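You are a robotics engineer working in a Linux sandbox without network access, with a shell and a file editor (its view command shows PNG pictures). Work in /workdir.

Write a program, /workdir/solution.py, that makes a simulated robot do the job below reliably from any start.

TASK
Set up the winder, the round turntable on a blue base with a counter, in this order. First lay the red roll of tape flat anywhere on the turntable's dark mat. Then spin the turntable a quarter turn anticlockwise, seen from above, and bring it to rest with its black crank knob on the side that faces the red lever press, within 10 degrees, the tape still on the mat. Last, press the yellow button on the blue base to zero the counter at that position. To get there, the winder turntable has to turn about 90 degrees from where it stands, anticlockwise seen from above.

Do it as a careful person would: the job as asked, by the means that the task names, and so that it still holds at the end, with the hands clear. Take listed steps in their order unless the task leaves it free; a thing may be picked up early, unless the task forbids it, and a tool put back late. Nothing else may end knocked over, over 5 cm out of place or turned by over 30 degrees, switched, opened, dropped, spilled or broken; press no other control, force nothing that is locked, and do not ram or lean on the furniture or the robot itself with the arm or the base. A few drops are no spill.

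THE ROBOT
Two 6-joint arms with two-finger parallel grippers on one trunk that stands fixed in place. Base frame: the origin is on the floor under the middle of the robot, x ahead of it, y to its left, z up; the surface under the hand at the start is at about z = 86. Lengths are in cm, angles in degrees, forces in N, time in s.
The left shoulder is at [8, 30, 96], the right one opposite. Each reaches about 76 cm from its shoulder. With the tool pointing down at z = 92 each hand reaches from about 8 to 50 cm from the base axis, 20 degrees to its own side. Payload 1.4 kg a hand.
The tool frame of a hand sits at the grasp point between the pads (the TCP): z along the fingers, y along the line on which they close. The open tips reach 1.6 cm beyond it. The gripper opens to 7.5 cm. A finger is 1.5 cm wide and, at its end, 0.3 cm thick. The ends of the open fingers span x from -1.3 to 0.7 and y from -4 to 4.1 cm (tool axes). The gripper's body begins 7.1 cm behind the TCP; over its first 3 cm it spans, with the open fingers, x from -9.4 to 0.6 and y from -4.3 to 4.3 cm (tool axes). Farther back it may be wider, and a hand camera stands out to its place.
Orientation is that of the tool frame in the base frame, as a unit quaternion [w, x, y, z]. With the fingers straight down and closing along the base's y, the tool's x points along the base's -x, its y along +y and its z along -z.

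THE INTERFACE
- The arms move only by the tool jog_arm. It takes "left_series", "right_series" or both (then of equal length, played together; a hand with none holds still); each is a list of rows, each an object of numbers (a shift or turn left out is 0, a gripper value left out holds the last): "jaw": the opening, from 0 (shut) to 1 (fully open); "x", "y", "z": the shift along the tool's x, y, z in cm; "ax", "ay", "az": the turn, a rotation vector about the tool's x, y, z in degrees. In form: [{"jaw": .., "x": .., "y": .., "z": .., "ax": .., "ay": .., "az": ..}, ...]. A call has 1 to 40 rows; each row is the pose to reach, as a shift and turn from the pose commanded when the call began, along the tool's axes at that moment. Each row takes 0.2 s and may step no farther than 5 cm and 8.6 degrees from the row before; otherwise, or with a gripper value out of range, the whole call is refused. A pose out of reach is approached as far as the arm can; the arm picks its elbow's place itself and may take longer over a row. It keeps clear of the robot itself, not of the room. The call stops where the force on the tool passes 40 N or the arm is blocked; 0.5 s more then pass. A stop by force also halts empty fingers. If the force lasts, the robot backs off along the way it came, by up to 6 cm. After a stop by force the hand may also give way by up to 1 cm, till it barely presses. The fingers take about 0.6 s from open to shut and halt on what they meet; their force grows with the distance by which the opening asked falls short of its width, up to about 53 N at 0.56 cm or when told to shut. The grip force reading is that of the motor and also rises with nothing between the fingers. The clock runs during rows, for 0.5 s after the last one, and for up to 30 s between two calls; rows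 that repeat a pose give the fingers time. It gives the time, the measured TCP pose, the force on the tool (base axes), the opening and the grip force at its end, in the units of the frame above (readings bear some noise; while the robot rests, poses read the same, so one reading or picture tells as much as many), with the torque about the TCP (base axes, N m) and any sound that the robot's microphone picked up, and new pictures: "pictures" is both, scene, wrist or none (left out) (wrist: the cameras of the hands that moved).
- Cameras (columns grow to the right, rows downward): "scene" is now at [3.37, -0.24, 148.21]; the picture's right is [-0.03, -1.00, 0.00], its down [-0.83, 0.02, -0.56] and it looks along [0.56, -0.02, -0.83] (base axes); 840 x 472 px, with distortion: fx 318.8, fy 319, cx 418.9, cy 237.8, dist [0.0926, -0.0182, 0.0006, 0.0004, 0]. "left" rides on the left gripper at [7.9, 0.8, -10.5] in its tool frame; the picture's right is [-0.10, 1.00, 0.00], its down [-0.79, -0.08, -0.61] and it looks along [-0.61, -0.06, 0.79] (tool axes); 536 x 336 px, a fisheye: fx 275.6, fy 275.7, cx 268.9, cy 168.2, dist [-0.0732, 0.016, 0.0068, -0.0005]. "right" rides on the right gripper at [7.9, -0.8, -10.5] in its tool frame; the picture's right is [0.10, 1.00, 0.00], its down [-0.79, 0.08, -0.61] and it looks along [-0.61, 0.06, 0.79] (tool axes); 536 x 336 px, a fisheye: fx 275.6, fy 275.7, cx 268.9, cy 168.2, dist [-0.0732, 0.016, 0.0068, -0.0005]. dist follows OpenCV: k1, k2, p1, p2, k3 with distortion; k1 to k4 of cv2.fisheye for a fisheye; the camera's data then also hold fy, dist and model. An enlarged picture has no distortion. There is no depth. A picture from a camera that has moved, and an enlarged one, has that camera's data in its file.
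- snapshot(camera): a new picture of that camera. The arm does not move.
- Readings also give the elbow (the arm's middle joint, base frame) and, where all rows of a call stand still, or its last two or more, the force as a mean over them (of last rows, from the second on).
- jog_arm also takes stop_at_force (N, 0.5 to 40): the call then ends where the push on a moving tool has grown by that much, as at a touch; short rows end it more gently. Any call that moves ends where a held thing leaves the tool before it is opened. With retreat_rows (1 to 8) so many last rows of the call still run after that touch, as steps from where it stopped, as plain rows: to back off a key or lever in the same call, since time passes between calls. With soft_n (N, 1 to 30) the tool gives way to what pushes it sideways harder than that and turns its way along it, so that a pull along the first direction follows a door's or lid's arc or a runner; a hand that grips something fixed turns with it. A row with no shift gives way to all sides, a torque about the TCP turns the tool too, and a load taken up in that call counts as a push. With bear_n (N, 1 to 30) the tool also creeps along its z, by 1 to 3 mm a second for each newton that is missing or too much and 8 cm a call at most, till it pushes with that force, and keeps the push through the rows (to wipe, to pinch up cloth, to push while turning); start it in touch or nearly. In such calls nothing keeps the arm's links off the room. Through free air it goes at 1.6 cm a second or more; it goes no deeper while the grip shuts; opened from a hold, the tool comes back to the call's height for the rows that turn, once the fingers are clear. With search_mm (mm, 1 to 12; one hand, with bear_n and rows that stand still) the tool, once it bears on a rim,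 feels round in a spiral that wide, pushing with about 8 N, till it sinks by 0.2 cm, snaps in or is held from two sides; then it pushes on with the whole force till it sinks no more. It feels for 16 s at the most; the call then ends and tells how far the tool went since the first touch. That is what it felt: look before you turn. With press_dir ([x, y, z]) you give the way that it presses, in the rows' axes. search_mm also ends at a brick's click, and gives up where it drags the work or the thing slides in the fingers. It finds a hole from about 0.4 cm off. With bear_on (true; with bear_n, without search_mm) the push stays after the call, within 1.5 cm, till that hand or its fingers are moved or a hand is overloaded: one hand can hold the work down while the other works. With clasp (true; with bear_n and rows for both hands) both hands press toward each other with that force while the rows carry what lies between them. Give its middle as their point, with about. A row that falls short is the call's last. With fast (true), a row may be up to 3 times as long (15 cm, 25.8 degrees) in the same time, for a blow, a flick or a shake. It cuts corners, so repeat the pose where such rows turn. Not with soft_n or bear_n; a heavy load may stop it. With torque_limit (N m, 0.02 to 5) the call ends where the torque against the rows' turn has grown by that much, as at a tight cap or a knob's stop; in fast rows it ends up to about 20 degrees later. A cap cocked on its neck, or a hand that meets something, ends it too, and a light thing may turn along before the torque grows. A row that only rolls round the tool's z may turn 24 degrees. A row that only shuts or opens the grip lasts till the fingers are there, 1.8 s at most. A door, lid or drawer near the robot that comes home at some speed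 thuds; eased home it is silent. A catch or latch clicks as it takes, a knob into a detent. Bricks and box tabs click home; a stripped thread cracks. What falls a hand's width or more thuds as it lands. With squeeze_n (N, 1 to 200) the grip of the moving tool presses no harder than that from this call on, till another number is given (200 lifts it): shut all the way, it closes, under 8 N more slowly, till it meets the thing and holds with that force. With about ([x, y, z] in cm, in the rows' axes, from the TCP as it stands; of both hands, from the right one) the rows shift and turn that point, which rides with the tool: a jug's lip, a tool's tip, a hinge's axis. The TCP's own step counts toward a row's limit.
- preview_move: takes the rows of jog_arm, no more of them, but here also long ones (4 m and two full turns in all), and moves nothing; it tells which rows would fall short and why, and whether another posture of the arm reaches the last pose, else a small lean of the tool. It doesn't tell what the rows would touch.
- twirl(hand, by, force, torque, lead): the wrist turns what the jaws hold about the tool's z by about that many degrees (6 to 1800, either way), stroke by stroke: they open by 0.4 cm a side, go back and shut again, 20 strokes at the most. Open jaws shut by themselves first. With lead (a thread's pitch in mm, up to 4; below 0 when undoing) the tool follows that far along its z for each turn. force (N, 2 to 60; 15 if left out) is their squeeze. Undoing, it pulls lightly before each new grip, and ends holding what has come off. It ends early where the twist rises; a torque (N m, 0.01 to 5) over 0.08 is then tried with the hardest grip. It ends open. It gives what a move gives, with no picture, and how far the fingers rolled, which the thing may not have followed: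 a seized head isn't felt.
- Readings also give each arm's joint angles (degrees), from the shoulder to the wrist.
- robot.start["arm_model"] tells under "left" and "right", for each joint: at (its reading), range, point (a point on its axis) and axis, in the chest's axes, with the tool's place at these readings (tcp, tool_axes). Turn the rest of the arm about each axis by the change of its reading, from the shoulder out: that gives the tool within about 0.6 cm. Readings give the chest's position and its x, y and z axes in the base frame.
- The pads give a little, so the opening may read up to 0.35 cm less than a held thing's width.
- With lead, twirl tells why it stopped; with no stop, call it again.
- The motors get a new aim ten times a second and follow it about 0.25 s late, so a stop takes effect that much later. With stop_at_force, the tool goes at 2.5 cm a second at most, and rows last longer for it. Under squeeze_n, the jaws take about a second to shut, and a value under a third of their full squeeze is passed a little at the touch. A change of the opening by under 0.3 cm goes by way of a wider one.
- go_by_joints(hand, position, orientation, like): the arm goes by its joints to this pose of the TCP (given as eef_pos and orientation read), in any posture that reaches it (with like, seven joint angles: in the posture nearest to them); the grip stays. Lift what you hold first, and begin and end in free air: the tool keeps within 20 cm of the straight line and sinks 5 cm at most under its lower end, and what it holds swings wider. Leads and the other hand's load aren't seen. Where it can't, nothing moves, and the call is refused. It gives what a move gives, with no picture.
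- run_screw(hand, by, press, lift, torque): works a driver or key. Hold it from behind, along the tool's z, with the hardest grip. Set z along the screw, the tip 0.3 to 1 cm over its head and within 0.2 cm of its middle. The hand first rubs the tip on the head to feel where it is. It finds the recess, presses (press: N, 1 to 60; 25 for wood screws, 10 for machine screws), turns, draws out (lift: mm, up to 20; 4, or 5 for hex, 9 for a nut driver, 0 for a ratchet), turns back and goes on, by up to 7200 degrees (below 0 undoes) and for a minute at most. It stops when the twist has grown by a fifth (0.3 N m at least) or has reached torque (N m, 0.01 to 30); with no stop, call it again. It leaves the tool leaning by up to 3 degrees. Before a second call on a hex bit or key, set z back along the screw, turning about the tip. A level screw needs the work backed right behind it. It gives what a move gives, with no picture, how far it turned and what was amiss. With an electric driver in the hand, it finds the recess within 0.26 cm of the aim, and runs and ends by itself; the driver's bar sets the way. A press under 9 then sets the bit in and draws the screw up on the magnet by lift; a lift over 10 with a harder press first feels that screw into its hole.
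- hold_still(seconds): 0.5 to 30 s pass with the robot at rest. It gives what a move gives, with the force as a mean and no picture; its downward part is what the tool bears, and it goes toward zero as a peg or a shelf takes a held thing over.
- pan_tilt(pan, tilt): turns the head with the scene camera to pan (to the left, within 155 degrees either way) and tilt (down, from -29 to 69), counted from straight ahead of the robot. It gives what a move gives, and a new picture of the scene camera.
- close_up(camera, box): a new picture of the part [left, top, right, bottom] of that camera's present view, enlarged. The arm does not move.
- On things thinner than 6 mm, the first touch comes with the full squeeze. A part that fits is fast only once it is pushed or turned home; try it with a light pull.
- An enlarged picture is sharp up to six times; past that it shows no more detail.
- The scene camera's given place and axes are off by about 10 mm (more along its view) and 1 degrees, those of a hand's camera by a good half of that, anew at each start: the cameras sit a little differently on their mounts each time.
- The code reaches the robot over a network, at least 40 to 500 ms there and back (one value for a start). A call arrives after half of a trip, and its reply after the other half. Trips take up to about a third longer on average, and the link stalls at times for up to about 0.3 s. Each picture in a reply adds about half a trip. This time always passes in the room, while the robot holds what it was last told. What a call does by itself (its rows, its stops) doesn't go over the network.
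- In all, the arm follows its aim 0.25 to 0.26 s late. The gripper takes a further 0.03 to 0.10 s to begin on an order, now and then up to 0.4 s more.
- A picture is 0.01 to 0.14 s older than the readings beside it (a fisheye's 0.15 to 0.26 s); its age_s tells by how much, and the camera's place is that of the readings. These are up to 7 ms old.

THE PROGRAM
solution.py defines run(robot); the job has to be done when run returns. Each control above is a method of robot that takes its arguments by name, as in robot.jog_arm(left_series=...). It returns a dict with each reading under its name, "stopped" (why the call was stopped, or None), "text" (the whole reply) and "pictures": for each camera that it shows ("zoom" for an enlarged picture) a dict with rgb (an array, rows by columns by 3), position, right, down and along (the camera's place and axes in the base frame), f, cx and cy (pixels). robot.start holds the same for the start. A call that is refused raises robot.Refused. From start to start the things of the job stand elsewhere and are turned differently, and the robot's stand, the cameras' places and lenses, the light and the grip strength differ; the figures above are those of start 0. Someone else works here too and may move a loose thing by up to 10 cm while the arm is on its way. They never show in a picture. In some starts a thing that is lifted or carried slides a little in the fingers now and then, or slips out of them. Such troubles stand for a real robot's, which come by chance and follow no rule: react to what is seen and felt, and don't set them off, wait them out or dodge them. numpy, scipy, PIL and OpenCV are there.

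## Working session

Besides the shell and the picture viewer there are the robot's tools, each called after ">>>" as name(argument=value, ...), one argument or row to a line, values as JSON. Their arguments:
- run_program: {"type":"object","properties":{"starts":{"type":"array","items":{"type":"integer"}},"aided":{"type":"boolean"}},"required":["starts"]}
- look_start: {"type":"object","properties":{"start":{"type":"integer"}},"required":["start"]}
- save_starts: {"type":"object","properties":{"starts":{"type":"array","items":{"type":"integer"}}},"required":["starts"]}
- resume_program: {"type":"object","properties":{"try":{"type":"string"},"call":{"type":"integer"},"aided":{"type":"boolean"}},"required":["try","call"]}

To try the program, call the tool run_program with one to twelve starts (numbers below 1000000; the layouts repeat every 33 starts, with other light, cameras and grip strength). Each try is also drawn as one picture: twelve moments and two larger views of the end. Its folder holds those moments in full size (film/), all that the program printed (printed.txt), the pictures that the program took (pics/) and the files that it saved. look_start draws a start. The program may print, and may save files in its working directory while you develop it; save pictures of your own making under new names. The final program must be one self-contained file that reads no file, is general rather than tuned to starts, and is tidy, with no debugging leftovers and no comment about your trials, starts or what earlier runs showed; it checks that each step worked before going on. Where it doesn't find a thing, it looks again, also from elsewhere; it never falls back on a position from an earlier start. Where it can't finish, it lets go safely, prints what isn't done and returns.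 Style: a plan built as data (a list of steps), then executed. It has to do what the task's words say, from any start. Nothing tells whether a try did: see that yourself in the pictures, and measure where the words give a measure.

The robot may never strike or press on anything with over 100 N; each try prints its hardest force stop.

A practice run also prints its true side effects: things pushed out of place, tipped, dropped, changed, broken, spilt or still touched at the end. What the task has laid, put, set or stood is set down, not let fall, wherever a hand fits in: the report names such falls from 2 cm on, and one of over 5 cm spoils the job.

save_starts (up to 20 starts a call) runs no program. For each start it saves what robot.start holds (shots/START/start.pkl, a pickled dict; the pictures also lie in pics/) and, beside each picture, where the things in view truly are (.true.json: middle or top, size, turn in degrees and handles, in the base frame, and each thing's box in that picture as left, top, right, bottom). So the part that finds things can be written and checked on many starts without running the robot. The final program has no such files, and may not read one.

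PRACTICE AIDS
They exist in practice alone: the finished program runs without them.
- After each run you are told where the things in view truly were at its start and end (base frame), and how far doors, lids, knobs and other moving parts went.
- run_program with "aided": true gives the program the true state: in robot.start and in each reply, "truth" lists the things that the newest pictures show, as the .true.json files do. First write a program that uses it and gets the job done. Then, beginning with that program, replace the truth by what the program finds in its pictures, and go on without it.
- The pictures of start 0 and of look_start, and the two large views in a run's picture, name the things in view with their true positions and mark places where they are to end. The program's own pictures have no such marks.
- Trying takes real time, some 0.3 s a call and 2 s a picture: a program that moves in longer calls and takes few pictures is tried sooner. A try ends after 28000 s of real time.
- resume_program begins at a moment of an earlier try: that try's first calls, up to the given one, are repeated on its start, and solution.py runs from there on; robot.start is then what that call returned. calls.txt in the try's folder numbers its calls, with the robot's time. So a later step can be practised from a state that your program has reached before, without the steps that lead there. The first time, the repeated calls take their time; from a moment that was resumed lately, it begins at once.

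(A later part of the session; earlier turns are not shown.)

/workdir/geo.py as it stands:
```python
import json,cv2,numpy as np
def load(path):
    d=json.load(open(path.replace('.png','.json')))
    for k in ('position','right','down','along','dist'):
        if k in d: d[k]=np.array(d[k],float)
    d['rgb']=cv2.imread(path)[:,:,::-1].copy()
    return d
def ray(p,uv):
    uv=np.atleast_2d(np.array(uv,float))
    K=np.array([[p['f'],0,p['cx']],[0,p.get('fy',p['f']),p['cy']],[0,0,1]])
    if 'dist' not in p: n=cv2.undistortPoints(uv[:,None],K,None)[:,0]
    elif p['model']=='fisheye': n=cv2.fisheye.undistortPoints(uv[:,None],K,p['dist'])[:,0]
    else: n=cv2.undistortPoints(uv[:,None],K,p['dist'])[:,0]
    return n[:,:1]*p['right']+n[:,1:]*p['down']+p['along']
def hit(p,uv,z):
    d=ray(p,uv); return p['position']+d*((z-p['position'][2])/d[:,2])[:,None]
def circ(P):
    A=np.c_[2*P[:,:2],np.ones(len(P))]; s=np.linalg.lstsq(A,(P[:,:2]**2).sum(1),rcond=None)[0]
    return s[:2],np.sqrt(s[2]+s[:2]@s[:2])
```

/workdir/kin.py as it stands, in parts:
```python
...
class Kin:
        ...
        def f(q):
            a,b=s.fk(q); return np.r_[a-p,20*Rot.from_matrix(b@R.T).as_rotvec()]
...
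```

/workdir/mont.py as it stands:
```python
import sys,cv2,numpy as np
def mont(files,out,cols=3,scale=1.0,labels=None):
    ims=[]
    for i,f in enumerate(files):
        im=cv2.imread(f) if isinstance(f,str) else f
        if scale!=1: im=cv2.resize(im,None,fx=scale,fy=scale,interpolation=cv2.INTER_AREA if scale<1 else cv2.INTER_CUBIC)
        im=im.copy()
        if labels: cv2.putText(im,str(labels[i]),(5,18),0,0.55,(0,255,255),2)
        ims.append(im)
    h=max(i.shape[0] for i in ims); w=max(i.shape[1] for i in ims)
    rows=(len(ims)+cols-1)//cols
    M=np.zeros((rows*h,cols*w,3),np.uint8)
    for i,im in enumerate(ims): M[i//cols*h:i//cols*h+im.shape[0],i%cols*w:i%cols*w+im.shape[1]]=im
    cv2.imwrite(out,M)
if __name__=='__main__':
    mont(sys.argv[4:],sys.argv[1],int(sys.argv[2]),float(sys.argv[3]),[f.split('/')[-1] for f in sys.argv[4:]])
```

>>> run_program(
  starts=[0,2,7],
  aided=true,
)

```text
start 0: the program ran to its end; ended at 32 s after 29 calls; force stops 0; side effects: none; picture: runs/004_start0/film.png
truly, at the start (base frame, cm): insulating tape middle [48.4, 14.9, 86.9], turned -145.0 degrees; winder mat top [77.0, -17.0, 91.3], turned -90.0 degrees; winder turntable middle [76.8, -17.0, 91.0], turned to 0.0 degrees (shut 0.0, open 360.0); counter reset button middle [60.9, -20.5, 89.7], slid to -0.0 (shut 0.0, open 0.3); test splice middle [57.7, -31.9, 86.8], turned -94.0 degrees; red cut heat-shrink sleeve middle [59.0, 38.5, 86.4]; blue cut heat-shrink sleeve middle [61.3, 36.5, 86.4]; test splice middle [57.7, -46.9, 86.8], turned -89.0 degrees; red cut wire middle [57.3, 10.5, 86.2]; black cut wire middle [58.2, 9.8, 86.2]; yellow cut wire middle [59.1, 9.1, 86.2]; cut length of spiral wrap middle [62.9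, 10.5, 86.3]; press ram middle [66.5, -47.0, 101.5], slid to -0.0 (shut 0.0, open 3.8); blue tubing reel middle [74.5, 8.0, 87.4], turned -90.0 degrees; press lever middle [66.8, -50.6, 114.0], turned to -0.0 degrees (shut 0.0, open 70.0); spiral wrap tail middle [54.5, 69.8, 88.3]
truly, at the end (base frame, cm): insulating tape middle [48.4, 14.9, 86.9], turned -145.0 degrees; winder mat top [77.0, -17.0, 91.3], turned -90.0 degrees; winder turntable middle [76.8, -17.0, 91.0], turned to 0.0 degrees (shut 0.0, open 360.0); counter reset button middle [60.9, -20.5, 89.7], slid to -0.0 (shut 0.0, open 0.3); black cut heat-shrink sleeve middle [56.7, 40.5, 86.4]; red cut heat-shrink sleeve middle [59.0, 38.5, 86.4]; blue cut heat-shrink sleeve middle [61.3, 36.5, 86.4]; test splice middle [57.7, -31.9, 86.8], turned -94.0 degrees; red cut wire middle [57.3, 10.5, 86.2]; black cut wire middle [58.2, 9.8, 86.2]; yellow cut wire middle [59.1, 9.1, 86.2]; cut length of spiral wrap middle [62.9, 10.5, 86.3]; press ram middle [66.5, -47.0, 101.5], slid to -0.0 (shut 0.0, open 3.8); test splice middle [57.7, -46.9, 86.8], turned -89.0 degrees; press lever middle [66.8, -50.6, 114.0], turned to -0.0 degrees (shut 0.0, open 70.0); blue tubing reel middle [74.5, 8.0, 87.4], turned -90.0 degrees
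truly, parts that move: winder turntable turns from 0 (shut) to 360 (open) degrees: 0 at the start, 0 to 0 on the way, 0 at the end; counter reset button slides from 0 (shut) to 3 (open) mm: -0 at the start, -0 to -0 on the way, -0 at the end; press ram slides from 0 (shut) to 38 (open) mm: -0 at the start, -0 to -0 on the way, -0 at the end; press lever turns from 0 (shut) to 70 (open) degrees: -0 at the start, -0 to -0 on the way, -0 at the end
 7.5 q [19.8, 30.8, 0.0, 74.0, 25.2, 89.9, 0.1] None
right t 14.2 to [ 59.  -11.   99.3] err [0.   0.17 0.04] [ 0.25 -0.07  0.22] F [-0.4, 0.0, 1.1] w 7.5 q [19.8, 30.8, 0.0, 74.1, 25.0, 89.8, 0.1] None
right t 15.9 to [ 59.  -24.   99.3] err [-0.08 -0.1  -1.22] [-0.57  1.25 -0.5 ] F [0.5, 1.4, -0.4] w 7.5 q [6.6, 24.6, 0.0, 85.4, 21.2, 90.8, 0.0] None
right t 16.9 to [ 59.  -24.   99.3] err [-0.17  0.   -0.27] [ 0.07  0.11 -0.1 ] F [3.5, 0.6, 0.1] w 7.5 q [6.5, 23.5, 0.0, 85.6, 21.0, 90.0, 0.1] None
right t 18.3 to [ 59.  -24.   99.3] err [0.06 0.11 1.17] [ 0.22 -1.6   0.14] F [-5.3, 0.6, -1.8] w 7.5 q [2.1, 24.8, 0.0, 80.9, 25.4, 71.4, -16.3] None
right t 19.2 to [ 59.  -24.   99.3] err [0.15 0.02 0.2 ] [ 0.12 -0.05  0.12] F [-1.1, 0.9, 0.3] w 7.5 q [2.0, 26.1, 0.0, 80.3, 26.2, 71.4, -16.2] None
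right t 20.7 to [ 63.  -23.  101.3] err [-0.1  -0.32  0.15] [-0.15  0.29  0.33] F [-4.2, -1.8, -0.5] w 7.5 q [6.5, 26.2, 0.0, 82.8, 11.3, 89.3, -0.5] None
right t 21.6 to [ 63.  -23.  101.3] err [0.05 0.03 0.  ] [-0.08  0.13  0.24] F [-0.8, -0.6, 1.1] w 7.5 q [7.0, 26.6, 0.0, 82.8, 10.8, 89.9, -0.1] None
right t 23.1 to [ 57.  -20.   95.3] err [ 0.48  0.26 -0.7 ] [-0.09  0.21 -0.36] F [6.4, 0.6, -0.2] w 7.5 q [11.4, 23.8, 0.0, 95.3, 11.1, 90.5, 0.4] None
right t 24.0 to [ 57.  -20.   95.3] err [-0.09  0.04 -0.1 ] [ 0.07  0.12 -0.42] F [6.4, 1.5, -0.1] w 7.5 q [11.2, 22.2, 0.0, 96.3, 11.6, 90.4, 0.4] None
right t 25.2 to [ 49.  -20.   95.3] err [ 0.13 -0.02  0.18] [ 0.29 -0.59  0.06] F [5.4, 0.7, 1.2] w 7.5 q [13.0, 11.7, 0.0, 104.2, 23.6, 89.9, -0.1] None
right t 26.2 to [ 49.  -20.   95.3] err [-0.21 -0.03 -0.14] [-0.07  0.31  0.1 ] F [2.0, 0.4, 0.0] w 7.5 q [13.1, 11.6, 0.0, 104.5, 24.2, 90.0, -0.1] None
right t 27.6 to [ 49.  -20.  105.3] err [-0.16 -0.1   0.66] [ 0.08 -0.71  0.21] F [2.6, 0.5, 2.1] w 7.5 q [13.0, 28.3, 0.0, 51.5, 74.6, 89.9, -0.2] None
right t 28.6 to [ 49.  -20.  105.3] err [-0.14 -0.04 -0.14] [-0.1   0.47 -0.16] F [-8.8, -3.3, -6.7] w 7.5 q [13.1, 28.9, 0.0, 52.2, 74.4, 90.0, 0.1] None
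right t 29.6 to [ 51.  -19.  103.3] err [-0.38 -0.11 -0.16] [-0.18  1.02 -0.21] F [-9.4, -2.9, -4.9] w 7.5 q [13.7, 33.5, 0.0, 49.7, 72.9, 90.0, 0.2] None
right t 30.6 to [ 51.  -19.  103.3] err [ 0.1   0.01 -0.01] [ 0.02 -0.13  0.03] F [-6.0, -0.9, -2.5] w 7.5 q [13.7, 33.5, 0.0, 49.6, 71.7, 89.9, -0.1] None
right t 32.3 to [ 51.  -19.  103.3] err [ 0.31  0.07 -0.04] [ 0.24 -0.8  -0.06] F [2.8, 0.3, 2.3] w 0.0 q [13.7, 33.3, 0.0, 50.2, 70.7, 89.9, 0.0] None

start 2: the program ran to its end; ended at 38 s after 29 calls; force stops 0; side effects: none; picture: runs/004_start2/film.png
truly, at the start (base frame, cm): insulating tape middle [53.6, 7.8, 86.9], turned 92.0 degrees; winder mat top [82.0, -12.0, 91.3], turned -90.0 degrees; winder turntable middle [81.8, -12.0, 91.0], turned to 0.0 degrees (shut 0.0, open 360.0); counter reset button middle [65.9, -15.5, 89.7], slid to -0.0 (shut 0.0, open 0.3); test splice middle [52.4, -30.0, 86.8], turned -94.0 degrees; test splice middle [52.4, -45.0, 86.8], turned -89.0 degrees; red cut wire middle [62.3, 15.5, 86.2]; black cut heat-shrink sleeve middle [61.7, 45.5, 86.4]; black cut wire middle [63.2, 14.8, 86.2]; red cut heat-shrink sleeve middle [64.0, 43.5, 86.4]; yellow cut wire middle [64.1, 14.1, 86.2]; blue cut heat-shrink sleeve middle [66.3, 41.5, 86.4]; cut length of spiral wrap middle [67.9, 15.5, 86.3]; press ram middle [71.5, -42.0, 101.5], slid to -0.0 (shut 0.0, open 3.8); blue tubing reel middle [79.5, 13.0, 87.4], turned -90.0 degrees; press lever middle [71.8, -45.6, 114.0], turned to -0.0 degrees (shut 0.0, open 70.0)
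truly, at the end (base frame, cm): insulating tape middle [53.6, 7.8, 86.9], turned 92.0 degrees; winder mat top [82.0, -12.0, 91.3], turned -90.0 degrees; winder turntable middle [81.8, -12.0, 91.0], turned to 0.0 degrees (shut 0.0, open 360.0); counter reset button middle [65.9, -15.5, 89.7], slid to -0.0 (shut 0.0, open 0.3); test splice middle [52.4, -30.0, 86.8], turned -94.0 degrees; red cut wire middle [62.3, 15.5, 86.2]; black cut heat-shrink sleeve middle [61.7, 45.5, 86.4]; black cut wire middle [63.2, 14.8, 86.2]; red cut heat-shrink sleeve middle [64.0, 43.5, 86.4]; yellow cut wire middle [64.1, 14.1, 86.2]; blue cut heat-shrink sleeve middle [66.3, 41.5, 86.4]; cut length of spiral wrap middle [67.9, 15.5, 86.3]; press ram middle [71.5, -42.0, 101.5], slid to -0.0 (shut 0.0, open 3.8); test splice middle [52.4, -45.0, 86.8], turned -89.0 degrees; press lever middle [71.8, -45.6, 114.0], turned to -0.0 degrees (shut 0.0, open 70.0); blue tubing reel middle [79.5, 13.0, 87.4], turned -90.0 degrees
truly, parts that move: winder turntable turns from 0 (shut) to 360 (open) degrees: 0 at the start, 0 to 0 on the way, 0 at the end; counter reset button slides from 0 (shut) to 3 (open) mm: -0 at the start, -0 to -0 on the way, -0 at the end; press ram slides from 0 (shut) to 38 (open) mm: -0 at the start, -0 to -0 on the way, -0 at the end; press lever turns from 0 (shut) to 70 (open) degrees: -0 at the start, -0 to -0 on the way, -0 at the end
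1.1, 0.0, 38.6, 39.8, 90.2, 0.2] None
right t 17.1 to [64.  -6.  99.3] err [ 0.06  0.13 -0.26] [-0.02  0.05 -0.08] F [-5.1, -2.3, -0.8] w 7.5 q [22.6, 51.6, 0.0, 39.6, 38.9, 90.1, 0.1] None
right t 19.1 to [ 64.  -19.   99.3] err [ 0.04  0.27 -1.34] [-0.3   1.47  0.2 ] F [12.9, 2.2, 2.6] w 7.5 q [11.0, 39.6, 0.0, 62.3, 29.6, 89.9, 0.0] None
right t 20.1 to [ 64.  -19.   99.3] err [-0.04 -0.08 -0.06] [-0.01 -0.04 -0.11] F [1.4, 1.1, -2.0] w 7.5 q [10.6, 37.9, 0.0, 63.1, 29.0, 89.9, 0.0] None
right t 21.9 to [ 64.  -19.   99.3] err [ 0.   -0.02  1.43] [ 0.48 -1.73 -0.29] F [-6.7, -0.2, -2.3] w 7.5 q [6.8, 39.3, 0.0, 57.9, 33.5, 72.0, -15.5] None
right t 22.9 to [ 64.  -19.   99.3] err [-0.08 -0.05 -0.14] [-0.16  0.23  0.21] F [-3.0, 1.1, 0.6] w 7.5 q [6.8, 40.8, 0.0, 57.7, 34.3, 71.9, -16.2] None
right t 24.6 to [ 68.  -18.  101.3] err [-0.11 -0.35  0.2 ] [-0.34  0.19  0.39] F [-3.1, -1.5, 0.1] w 7.5 q [10.6, 40.9, 0.0, 59.6, 19.9, 89.6, -0.6] None
right t 25.7 to [ 68.  -18.  101.3] err [ 0.08  0.01 -0.08] [-0.    0.12  0.04] F [-3.1, -2.0, 0.0] w 7.5 q [10.9, 41.4, 0.0, 59.6, 19.1, 89.9, 0.0] None
right t 27.2 to [ 62.  -15.   95.3] err [ 0.37  0.14 -0.92] [-0.06  0.38 -0.29] F [8.8, 2.2, 0.7] w 7.5 q [15.1, 37.3, 0.0, 75.0, 18.1, 90.2, 0.3] None
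right t 28.3 to [ 62.  -15.   95.3] err [ 0.07  0.06 -0.17] [-0.05  0.27 -0.29] F [0.2, 0.6, -0.4] w 7.5 q [15.1, 36.1, 0.0, 75.2, 19.0, 90.2, 0.2] None
right t 29.8 to [ 54.  -15.   95.3] err [ 0.1  -0.1   0.22] [ 0.27 -0.79 -0.29] F [4.8, 0.4, -0.4] w 7.5 q [17.2, 24.6, 0.0, 86.9, 27.7, 90.0, 0.1] None
right t 30.9 to [ 54.  -15.   95.3] err [-0.41 -0.14 -0.06] [-0.08  0.74  0.04] F [-0.6, -1.5, -2.4] w 7.5 q [17.3, 24.7, 0.0, 86.7, 29.3, 89.9, 0.0] None
right t 32.6 to [ 54.  -15.  105.3] err [-0.1   0.06 -0.44] [ 1.19 -3.76  0.11] F [-0.6, 0.5, 1.9] w 7.5 q [17.4, 49.6, 0.0, 18.0, 83.5, 89.9, -0.1] None
right t 33.5 to [ 54.  -15.  105.3] err [-0.12  0.06 -0.49] [ 1.17 -3.65  0.12] F [0.4, -0.1, 1.2] w 7.5 q [17.4, 49.5, 0.0, 18.1, 83.5, 89.9, -0.1] None
right t 34.5 to [ 56.  -14.  103.3] err [-2.18 -0.96  0.96] [ 0.99 -2.72 -0.06] F [-3.6, -0.9, -1.6] w 7.5 q [17.4, 50.0, 0.0, 18.3, 83.8, 89.8, -0.2] None
right t 35.4 to [ 56.  -14.  103.3] err [-2.13 -0.92  0.94] [ 0.99 -2.72 -0.06] F [-1.9, -1.2, 0.7] w 7.5 q [17.4, 50.4, 0.0, 17.7, 84.0, 89.8, -0.2] None
right t 37.3 to [ 56.  -14.  103.3] err [-2.02 -0.87  0.76] [ 0.77 -2.76 -0.11] F [0.8, 0.2, 0.1] w 0.0 q [17.5, 51.3, 0.0, 16.4, 84.5, 90.0, -0.2] None

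start 7: the program ran to its end; ended at 44 s after 29 calls; force stops 0; side effects: none; picture: runs/004_start7/film.png
truly, at the start (base frame, cm): insulating tape middle [34.4, 6.5, 86.9], turned 77.0 degrees; winder mat top [77.0, 3.0, 91.3], turned -90.0 degrees; winder turntable middle [76.8, 3.0, 91.0], turned to 0.0 degrees (shut 0.0, open 360.0); counter reset button middle [60.9, -0.5, 89.7], slid to -0.0 (shut 0.0, open 0.3); red cut wire middle [57.3, 30.5, 86.2]; black cut wire middle [58.2, 29.8, 86.2]; test splice middle [57.7, -25.6, 86.8], turned -94.0 degrees; yellow cut wire middle [59.1, 29.1, 86.2]; test splice middle [57.7, -40.6, 86.8], turned -89.0 degrees; cut length of spiral wrap middle [62.9, 30.5, 86.3]; press ram middle [66.5, -27.0, 101.5], slid to -0.0 (shut 0.0, open 3.8); blue cut heat-shrink sleeve middle [61.3, 56.5, 86.4]; red cut heat-shrink sleeve middle [59.0, 58.5, 86.4]; blue tubing reel middle [74.5, 28.0, 87.4], turned -90.0 degrees; black cut heat-shrink sleeve middle [56.7, 60.5, 86.4]; press lever middle [66.8, -30.6, 114.0], turned to -0.0 degrees (shut 0.0, open 70.0)
truly, at the end (base frame, cm): insulating tape middle [34.4, 6.5, 86.9], turned 77.0 degrees; winder mat top [77.0, 3.0, 91.3], turned -90.0 degrees; winder turntable middle [76.8, 3.0, 91.0], turned to 0.0 degrees (shut 0.0, open 360.0); counter reset button middle [60.9, -0.5, 89.7], slid to -0.0 (shut 0.0, open 0.3); test splice middle [57.7, -25.6, 86.8], turned -94.0 degrees; test splice middle [57.7, -40.6, 86.8], turned -89.0 degrees; press ram middle [66.5, -27.0, 101.5], slid to -0.0 (shut 0.0, open 3.8); yellow cut wire middle [59.1, 29.1, 86.2]; black cut wire middle [58.2, 29.8, 86.2]; red cut wire middle [57.3, 30.5,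 86.2]; cut length of spiral wrap middle [62.9, 30.5, 86.3]; press lever middle [66.8, -30.6, 114.0], turned to -0.0 degrees (shut 0.0, open 70.0); blue tubing reel middle [74.5, 28.0, 87.4], turned -90.0 degrees
truly, parts that move: winder turntable turns from 0 (shut) to 360 (open) degrees: 0 at the start, 0 to 0 on the way, 0 at the end; counter reset button slides from 0 (shut) to 3 (open) mm: -0 at the start, -0 to -0 on the way, -0 at the end; press ram slides from 0 (shut) to 38 (open) mm: -0 at the start, -0 to -0 on the way, -0 at the end; press lever turns from 0 (shut) to 70 (open) degrees: -0 at the start, -0 to -0 on the way, -0 at the end
9, 1.9] w 7.49 q [21.5, 32.4, 0.0, 71.3, 26.4, 90.0, 0.1] None
left t 19.6 to [59.   9.  99.3] err [-0.04  0.1  -0.06] [-0.09 -0.09  0.21] F [6.8, -3.4, 2.0] w 7.49 q [21.6, 32.2, 0.0, 72.3, 25.3, 90.1, 0.1] None
left t 21.7 to [59.  -4.  99.3] err [-0.2  -0.24  1.27] [-1.16 -1.56  0.06] F [-11.9, 7.0, -5.0] w 7.49 q [33.0, 50.0, 0.0, 40.4, 37.8, 90.2, 0.3] None
left t 23.0 to [59.  -4.  99.3] err [ 0.01 -0.23 -0.11] [ 0.16  0.24 -0.23] F [-13.1, 7.4, -4.2] w 7.49 q [32.8, 53.4, 0.0, 35.8, 41.1, 89.9, 0.0] None
left t 25.0 to [59.  -4.  99.3] err [0.29 0.28 0.16] [-0.07 -0.23 -0.26] F [-6.9, 6.5, -2.1] w 7.49 q [35.9, 59.4, 0.0, 23.3, 49.3, 107.5, 15.2] None
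left t 26.2 to [59.  -4.  99.3] err [-0.08 -0.03 -0.24] [ 0.53  0.47 -0.02] F [-5.4, 4.2, -0.9] w 7.49 q [36.4, 61.2, 0.0, 20.4, 51.6, 108.1, 15.7] None
left t 28.2 to [ 63.   -3.  101.3] err [ 0.01 -0.17 -0.39] [-0.42  0.2   0.51] F [7.7, -5.2, 1.8] w 7.49 q [30.2, 50.8, 0.0, 43.6, 25.6, 90.4, 0.7] None
left t 29.5 to [ 63.   -3.  101.3] err [ 0.06 -0.03 -0.33] [ 0.13 -0.01  0.17] F [3.1, -2.6, 0.2] w 7.49 q [30.1, 50.8, 0.0, 43.6, 25.8, 90.2, 0.0] None
left t 31.3 to [57.   0.  95.3] err [-0.15  0.26 -0.3 ] [ 0.82  0.9  -0.36] F [5.8, -3.3, -0.7] w 7.49 q [30.2, 39.1, 0.0, 70.0, 22.1, 89.6, -0.6] None
left t 32.5 to [57.   0.  95.3] err [ 0.01  0.12 -0.04] [ 0.13 -0.08 -0.05] F [5.9, -3.3, 1.0] w 7.49 q [30.3, 38.6, 0.0, 71.0, 20.5, 89.9, -0.2] None
left t 34.3 to [49.   0.  95.3] err [ 0.35 -0.16  0.13] [-0.46 -0.71  0.13] F [3.7, -0.2, -0.4] w 7.49 q [34.8, 30.2, 0.0, 78.8, 30.1, 89.9, 0.0] None
left t 35.5 to [49.   0.  95.3] err [-0.13  0.06 -0.1 ] [0.11 0.13 0.  ] F [3.5, -2.1, 0.6] w 7.49 q [34.9, 30.0, 0.0, 79.2, 31.0, 90.0, 0.0] None
left t 37.3 to [ 49.    0.  105.3] err [ 0.02 -0.1  -1.79] [-3.86 -5.29 -0.19] F [-4.9, 4.5, -2.2] w 7.49 q [34.9, 50.8, 0.0, 20.2, 77.4, 89.8, -0.2] None
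left t 38.3 to [ 49.    0.  105.3] err [-0.13  0.02 -1.87] [-3.55 -4.78 -0.28] F [-4.6, 4.0, -2.0] w 7.49 q [34.9, 51.0, 0.0, 20.0, 78.1, 89.7, -0.2] None
left t 39.9 to [ 51.    1.  103.3] err [-2.12 -0.98  0.13] [-3.47 -4.84 -2.38] F [-5.4, 3.5, -2.2] w 7.49 q [34.9, 51.0, 0.0, 20.0, 78.1, 89.7, -0.2] None
left t 40.9 to [ 51.    1.  103.3] err [-2.12 -0.99  0.13] [-3.47 -4.84 -2.38] F [-4.4, 3.8, -1.9] w 7.49 q [34.9, 51.0, 0.0, 20.0, 78.1, 89.7, -0.2] None
left t 43.3 to [ 51.    1.  103.3] err [-2.2  -0.92 -0.41] [-2.88 -4.15 -2.4 ] F [-0.2, 0.4, 0.2] w 0.0 q [34.9, 52.2, 0.0, 18.7, 79.2, 89.8, -0.2] None
```

```bash
cd /workdir; ls runs/004_start0 runs/004_start0/pics | tr '\n' ' '; python3 -c "
from mont import mont
import glob
F=sorted(glob.glob('runs/004_start0/pics/*_right.png'))[1:13]
mont(F,'v/m.png',3,1,[f[-13:] for f in F])"
```

```text
runs/004_start0: calls.txt film film.png log.pkl pics printed.txt solution.py  runs/004_start0/pics: 000_left.json 000_left.png 000_right.json 000_right.png 000_scene.json 000_scene.png 001_scene.json 001_scene.png 002_right.json 002_right.png 004_right.json 004_right.png 004_scene.json 004_scene.png 006_right.json 006_right.png 006_scene.json 006_scene.png 008_right.json 008_right.png 008_scene.json 008_scene.png 010_right.json 010_right.png 010_scene.json 010_scene.png 012_right.json 012_right.png 012_scene.json 012_scene.png 014_right.json 014_right.png 014_scene.json 014_scene.png 016_right.json 016_right.png 016_scene.json 016_scene.png 018_right.json 018_right.png 018_scene.json 018_scene.png 020_right.json 020_right.png 020_scene.json 020_scene.png 022_right.json 022_right.png 022_scene.json 022_scene.png 024_right.json 024_right.png 024_scene.json 024_scene.png 026_right.json 026_right.png 026_scene.json 026_scene.png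 027_zoom.json 027_zoom.png 028_right.json 028_right.png 029_zoom.json 029_zoom.png 
```

View /workdir/v/m.png

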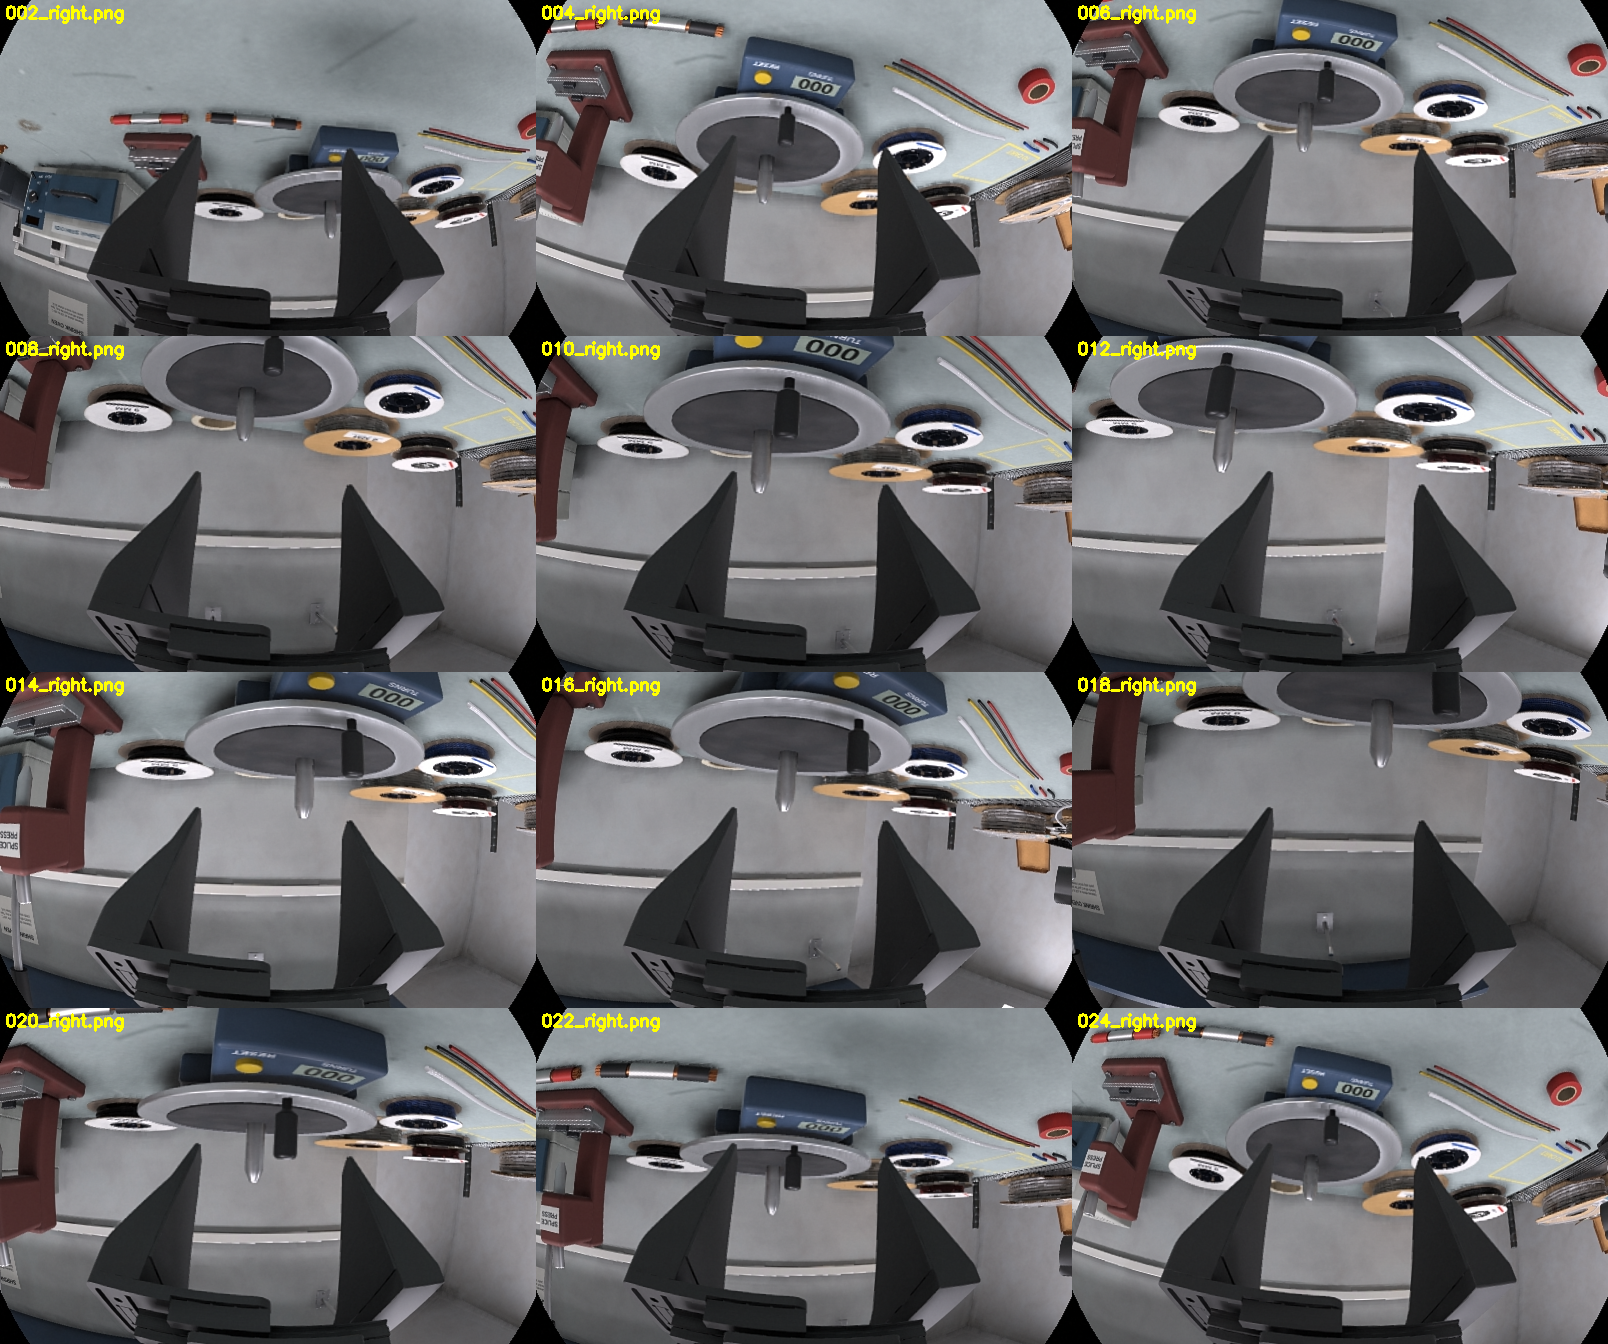

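```bash
cd /workdir; python3 -c "
from mont import mont
import cv2
d='runs/004_start0/pics/'
a=cv2.imread(d+'027_zoom.png');b=cv2.imread(d+'029_zoom.png');print(a.shape)
c=cv2.resize(cv2.imread(d+'018_scene.png')[120:320,330:580],None,fx=2.1,fy=2.1,interpolation=cv2.INTER_CUBIC)
e=cv2.resize(cv2.imread(d+'020_scene.png')[120:320,330:580],None,fx=2.1,fy=2.1,interpolation=cv2.INTER_CUBIC)
mont([a,b,cv2.imread(d+'028_right.png'),c,e,cv2.imread('runs/004_start7/pics/028_left.png')],'v/m.png',3,1)"
```

```text
(536, 536, 3)
```

View /workdir/v/m.png

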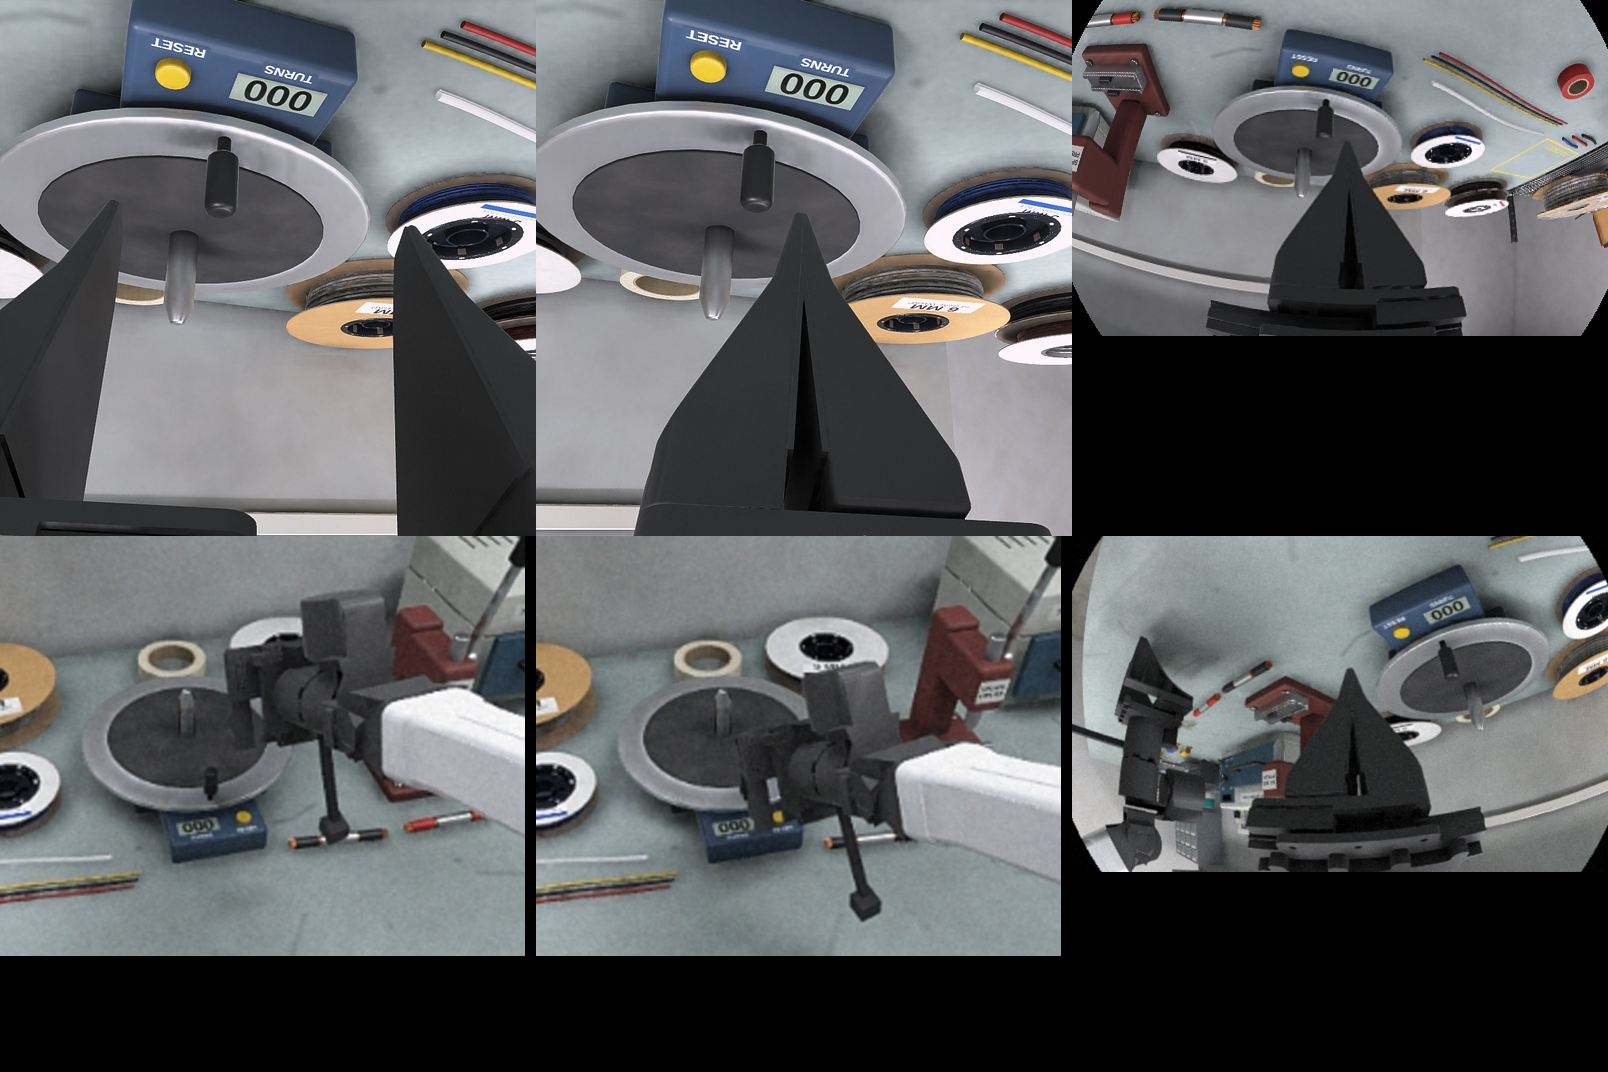

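```bash
cd /workdir; python3 - <<'E'
from geo import *
from kin import *
from mont import mont
import pickle
def Rq(q): return Rot.from_quat([*q[1:],q[0]]).as_matrix()
crops=[]
for side in ('left','right'):
  out=[];cams=[]
  for s in range(40):
    st=pickle.load(open(f'shots/{s}/start.pkl','rb')); p=st['pictures'][side]
    g=p['rgb'].astype(np.float32).mean(2); G=cv2.resize(g,None,fx=4,fy=4,interpolation=cv2.INTER_CUBIC)
    fin=np.median(g[215:235,150:175]); 
    m=(G<fin+22).astype(np.uint8); m=cv2.morphologyEx(m,cv2.MORPH_OPEN,np.ones((5,5),np.uint8))
    n,l=cv2.connectedComponents(m); tips=[]
    for (x0,x1,sx) in ((165,240,165),(305,385,375)):
        lab=l[230*4,sx*4]; sub=(l==lab)[:, x0*4:x1*4]; ys,xs=np.nonzero(sub); y=ys.min(); x=xs[ys<y+6].mean()+x0*4
        tips.append(((x+.5)/4-.5,(y+.5)/4-.5))
    R=Rq(st[side+'_orientation']); t=np.array(st[side+'_eef_pos'])
    c=R.T@(p['position']-t); d=ray(p,tips)@R
    out.append(np.r_[np.ravel(tips),(c+d*((1.6-c[2])/d[:,2])[:,None])[:,:2].ravel()]); cams.append(np.r_[c,p['f'],p['cx'],p['cy'],p['dist'][0],st[side+'_width']])
    if s<6: crops.append(cv2.resize(p['rgb'][105:215,140:410,::-1],None,fx=2,fy=2,interpolation=cv2.INTER_CUBIC))
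  out=np.array(out); print(side,'med',np.median(out,0),'\nsd',out.std(0),'\nmin',out.min(0),'\nmax',out.max(0)); print(np.mean(cams,0),np.std(cams,0))
mont(crops,'v/m.png',3,1)
E
```

```text
left med [195.66 144.38 344.03 133.     0.55  -3.97   0.54   4.  ] 
sd [ 8.1  24.69  6.23 21.74  1.3   0.49  1.13  0.35] 
min [165.65  -0.38 333.14  -0.38  -0.1   -4.83  -0.17   3.39] 
max [209.66 155.62 357.8  144.62   7.92  -2.06   7.38   4.81]
[  7.92   0.77 -10.5  275.6  268.9  168.2   -0.07   7.5 ] [0.05 0.04 0.06 0.   0.   0.   0.   0.01]
right med [196.61 131.   344.27 144.38   0.7   -3.81   0.64   3.97] 
sd [9.05 5.93 7.33 5.57 0.37 0.5  0.37 0.42] 
min [172.81 123.38 328.13 136.88  -0.35  -5.18  -0.45   3.02] 
max [214.49 149.12 357.22 162.62   1.3   -2.88   1.29   4.83]
[  7.92  -0.77 -10.4  275.6  268.9  168.2   -0.07   7.5 ] [0.06 0.05 0.02 0.   0.   0.   0.   0.01]
```

View /workdir/v/m.png

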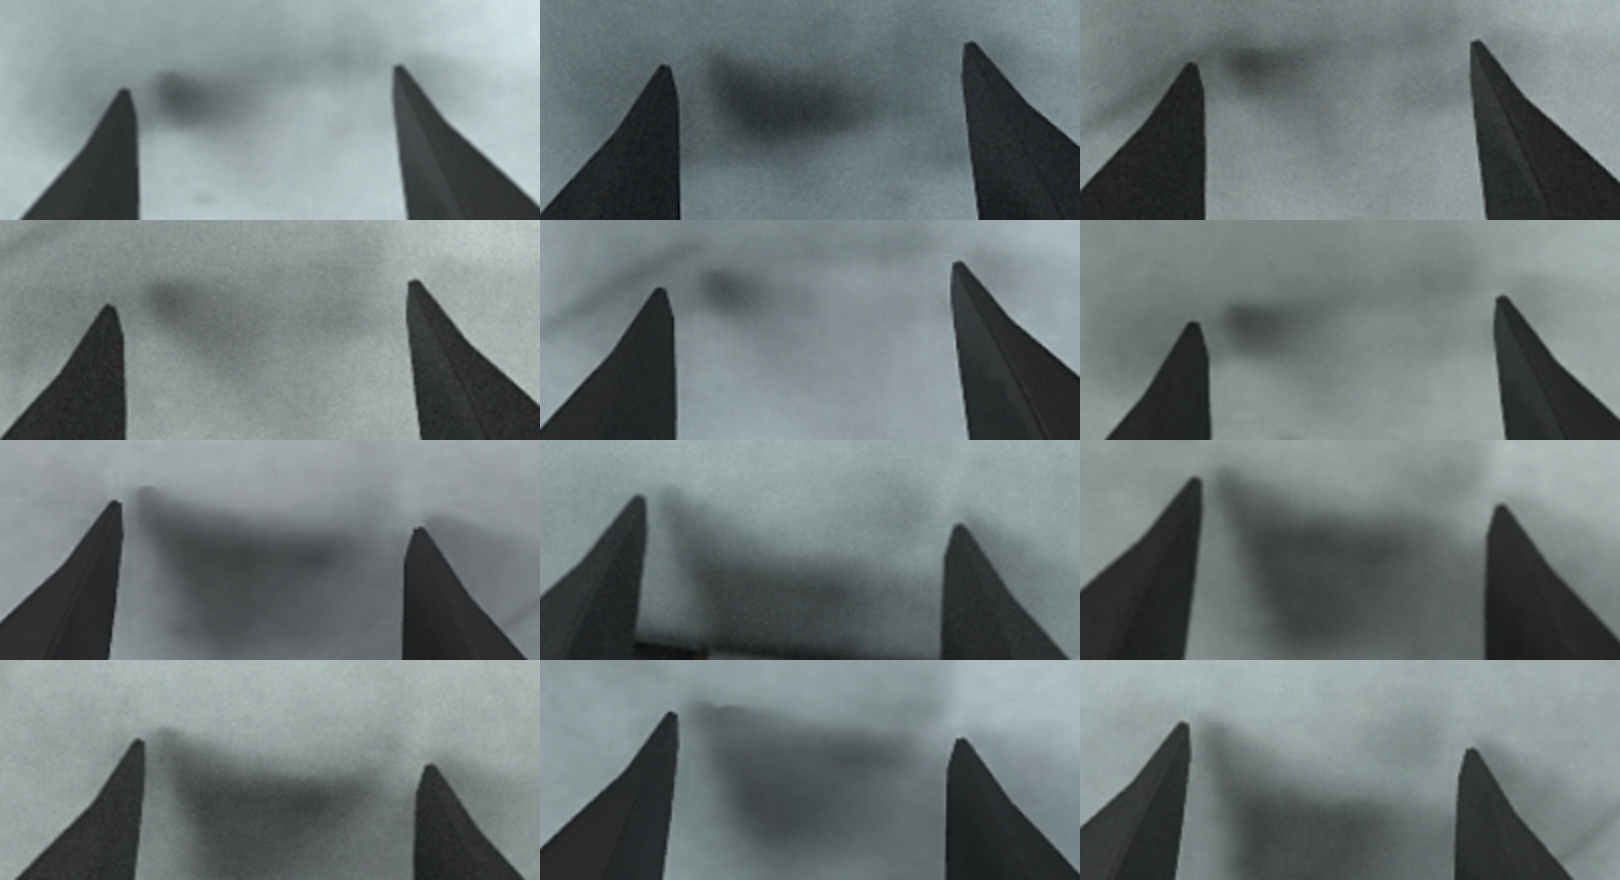

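```bash
cd /workdir; python3 - <<'E'
from geo import *
from kin import *
import pickle
def Rq(q): return Rot.from_quat([*q[1:],q[0]]).as_matrix()
IN=[];OUT=[]
for side in ('left','right'):
  for s in range(40):
    st=pickle.load(open(f'shots/{s}/start.pkl','rb')); p=st['pictures'][side]
    g=p['rgb'].astype(np.float32).mean(2); G=cv2.resize(g,None,fx=4,fy=4,interpolation=cv2.INTER_CUBIC)
    fin=np.median(g[215:235,150:175]); bg=np.median(g[150:200,100:150])
    if bg-fin<80: continue
    m=(G<fin+0.4*(bg-fin)).astype(np.uint8); m=cv2.morphologyEx(m,cv2.MORPH_OPEN,np.ones((5,5),np.uint8)); m[225*4:]=0
    n,l=cv2.connectedComponents(m); tips=[]; E=[]; ok=True
    for sx in (170,372):
        lab=l[220*4,sx*4]; sub=(l==lab); ys,xs=np.nonzero(sub); y=ys.min(); x=xs[ys<y+6].mean()
        if lab==0 or np.ptp(xs)>100*4: ok=False;break
        tips.append(((x+.5)/4-.5,(y+.5)/4-.5))
        yy=np.arange(y+4,222*4,4); E.append([np.array([((f(xs[ys==k])+e)/4-.5,(k+.5)/4-.5) for k in yy]) for f,e in ((np.min,0),(np.max,1))])
    if not ok: continue
    R=Rq(st[side+'_orientation']); t=np.array(st[side+'_eef_pos'])
    c=R.T@(p['position']-t); d=ray(p,tips)@R
    T=np.array([[.6,-3.92,1.6],[.6,3.92,1.6]])
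    c=least_squares(lambda c:np.cross(T-c,d).ravel(),c).x
    for k,sg in enumerate((-1,1)):
        inner=ray(p,E[k][1-k])@R; outer=ray(p,E[k][k])@R
        a=c+inner*((sg*3.75-c[1])/inner[:,1])[:,None]; b=c+outer*((0.6-c[0])/outer[:,0])[:,None]
        IN+= [np.r_[v,sg,side=='left'] for v in a]; OUT+=[np.r_[v,sg,side=='left'] for v in b]
IN=np.array(IN);OUT=np.array(OUT);print(len(IN))
# bin along the camera's elevation angle
for name,A in (('in',IN),('out',OUT)):
    ang=np.degrees(np.arctan2(7.9-A[:,0],A[:,2]+10.5))
    for lo in np.arange(31,49,1.5):
        s=''
        for sg in (-1,1):
            for lf in (0,1):
                k=(ang>=lo)&(ang<lo+1.5)&(A[:,3]==sg)&(A[:,4]==lf)
                if k.sum()>3: s+=str(np.median(A[k,:3],0))
        print(name,lo,s)
E
```

```text
9098
in 31.0 [ 0.39 -3.75  1.59][ 0.39 -3.75  1.57][0.42 3.75 1.54][0.41 3.75 1.55]
in 32.5 [-0.06 -3.75  1.63][-0.02 -3.75  1.59][-0.    3.75  1.55][0.   3.75 1.55]
in 34.0 [-0.52 -3.75  1.62][-0.46 -3.75  1.55][-0.44  3.75  1.51][-0.44  3.75  1.52]
in 35.5 [-0.79 -3.75  1.34][-0.73 -3.75  1.27][-0.74  3.75  1.28][-0.73  3.75  1.26]
in 37.0 [-1.04 -3.75  1.05][-0.97 -3.75  0.96][-1.02  3.75  1.02][-0.98  3.75  0.98]
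in 38.5 [-1.31 -3.75  0.77][-1.21 -3.75  0.65][-1.28  3.75  0.75][-1.25  3.75  0.71]
in 40.0 [-1.56 -3.75  0.48][-1.47 -3.75  0.36][-1.56  3.75  0.48][-1.5   3.75  0.4 ]
in 41.5 [-1.8  -3.75  0.19][-1.69 -3.75  0.07][-1.81  3.75  0.19][-1.74  3.75  0.12]
in 43.0 [-1.99 -3.75 -0.15][-1.92 -3.75 -0.24][-2.03  3.75 -0.13][-1.94  3.75 -0.21]
in 44.5 [-2.17 -3.75 -0.5 ][-2.11 -3.75 -0.57][-2.24  3.75 -0.44][-2.13  3.75 -0.55]
in 46.0 [-2.37 -3.75 -0.85][-2.3  -3.75 -0.86][-2.44  3.75 -0.76][-2.33  3.75 -0.88]
in 47.5 [-2.55 -3.75 -1.17][-2.49 -3.75 -1.19][-2.64  3.75 -1.03][-2.52  3.75 -1.2 ]
out 31.0 [ 0.6  -4.07  1.24][ 0.6  -4.12  1.28][0.6  4.11 1.26][0.6  4.06 1.23]
out 32.5 [ 0.6  -4.18  0.63][ 0.6  -4.23  0.64][0.6  4.23 0.64][0.6  4.18 0.63]
out 34.0 [ 0.6  -4.29  0.01][ 0.6  -4.34  0.03][0.6  4.34 0.02][0.6  4.29 0.03]
out 35.5 [ 0.6  -4.39 -0.55][ 0.6  -4.43 -0.54][ 0.6   4.44 -0.54][ 0.6   4.38 -0.54]
out 37.0 [ 0.6  -4.49 -1.07][ 0.6  -4.54 -1.07][ 0.6   4.55 -1.07][ 0.6   4.48 -1.07]
out 38.5 [ 0.6  -4.68 -1.57][ 0.6  -4.72 -1.56][ 0.6   4.74 -1.56][ 0.6   4.67 -1.56]
out 40.0 [ 0.6  -4.87 -2.02][ 0.6  -4.91 -2.02][ 0.6   4.93 -2.02][ 0.6   4.86 -2.03]
out 41.5 [ 0.6  -5.05 -2.46][ 0.6  -5.09 -2.46][ 0.6   5.11 -2.46][ 0.6   5.05 -2.46]
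out 43.0 [ 0.6  -5.23 -2.87][ 0.6  -5.26 -2.87][ 0.6   5.28 -2.88][ 0.6   5.21 -2.88]
out 44.5 [ 0.6  -5.39 -3.27][ 0.6  -5.42 -3.26][ 0.6   5.44 -3.27][ 0.6   5.38 -3.26]
out 46.0 [ 0.6  -5.54 -3.64][ 0.6  -5.57 -3.61][ 0.6   5.59 -3.62][ 0.6   5.54 -3.63]
out 47.5 [ 0.6  -5.69 -3.98][ 0.6  -5.73 -3.97][ 0.6   5.72 -3.95][ 0.6   5.68 -3.99]
```

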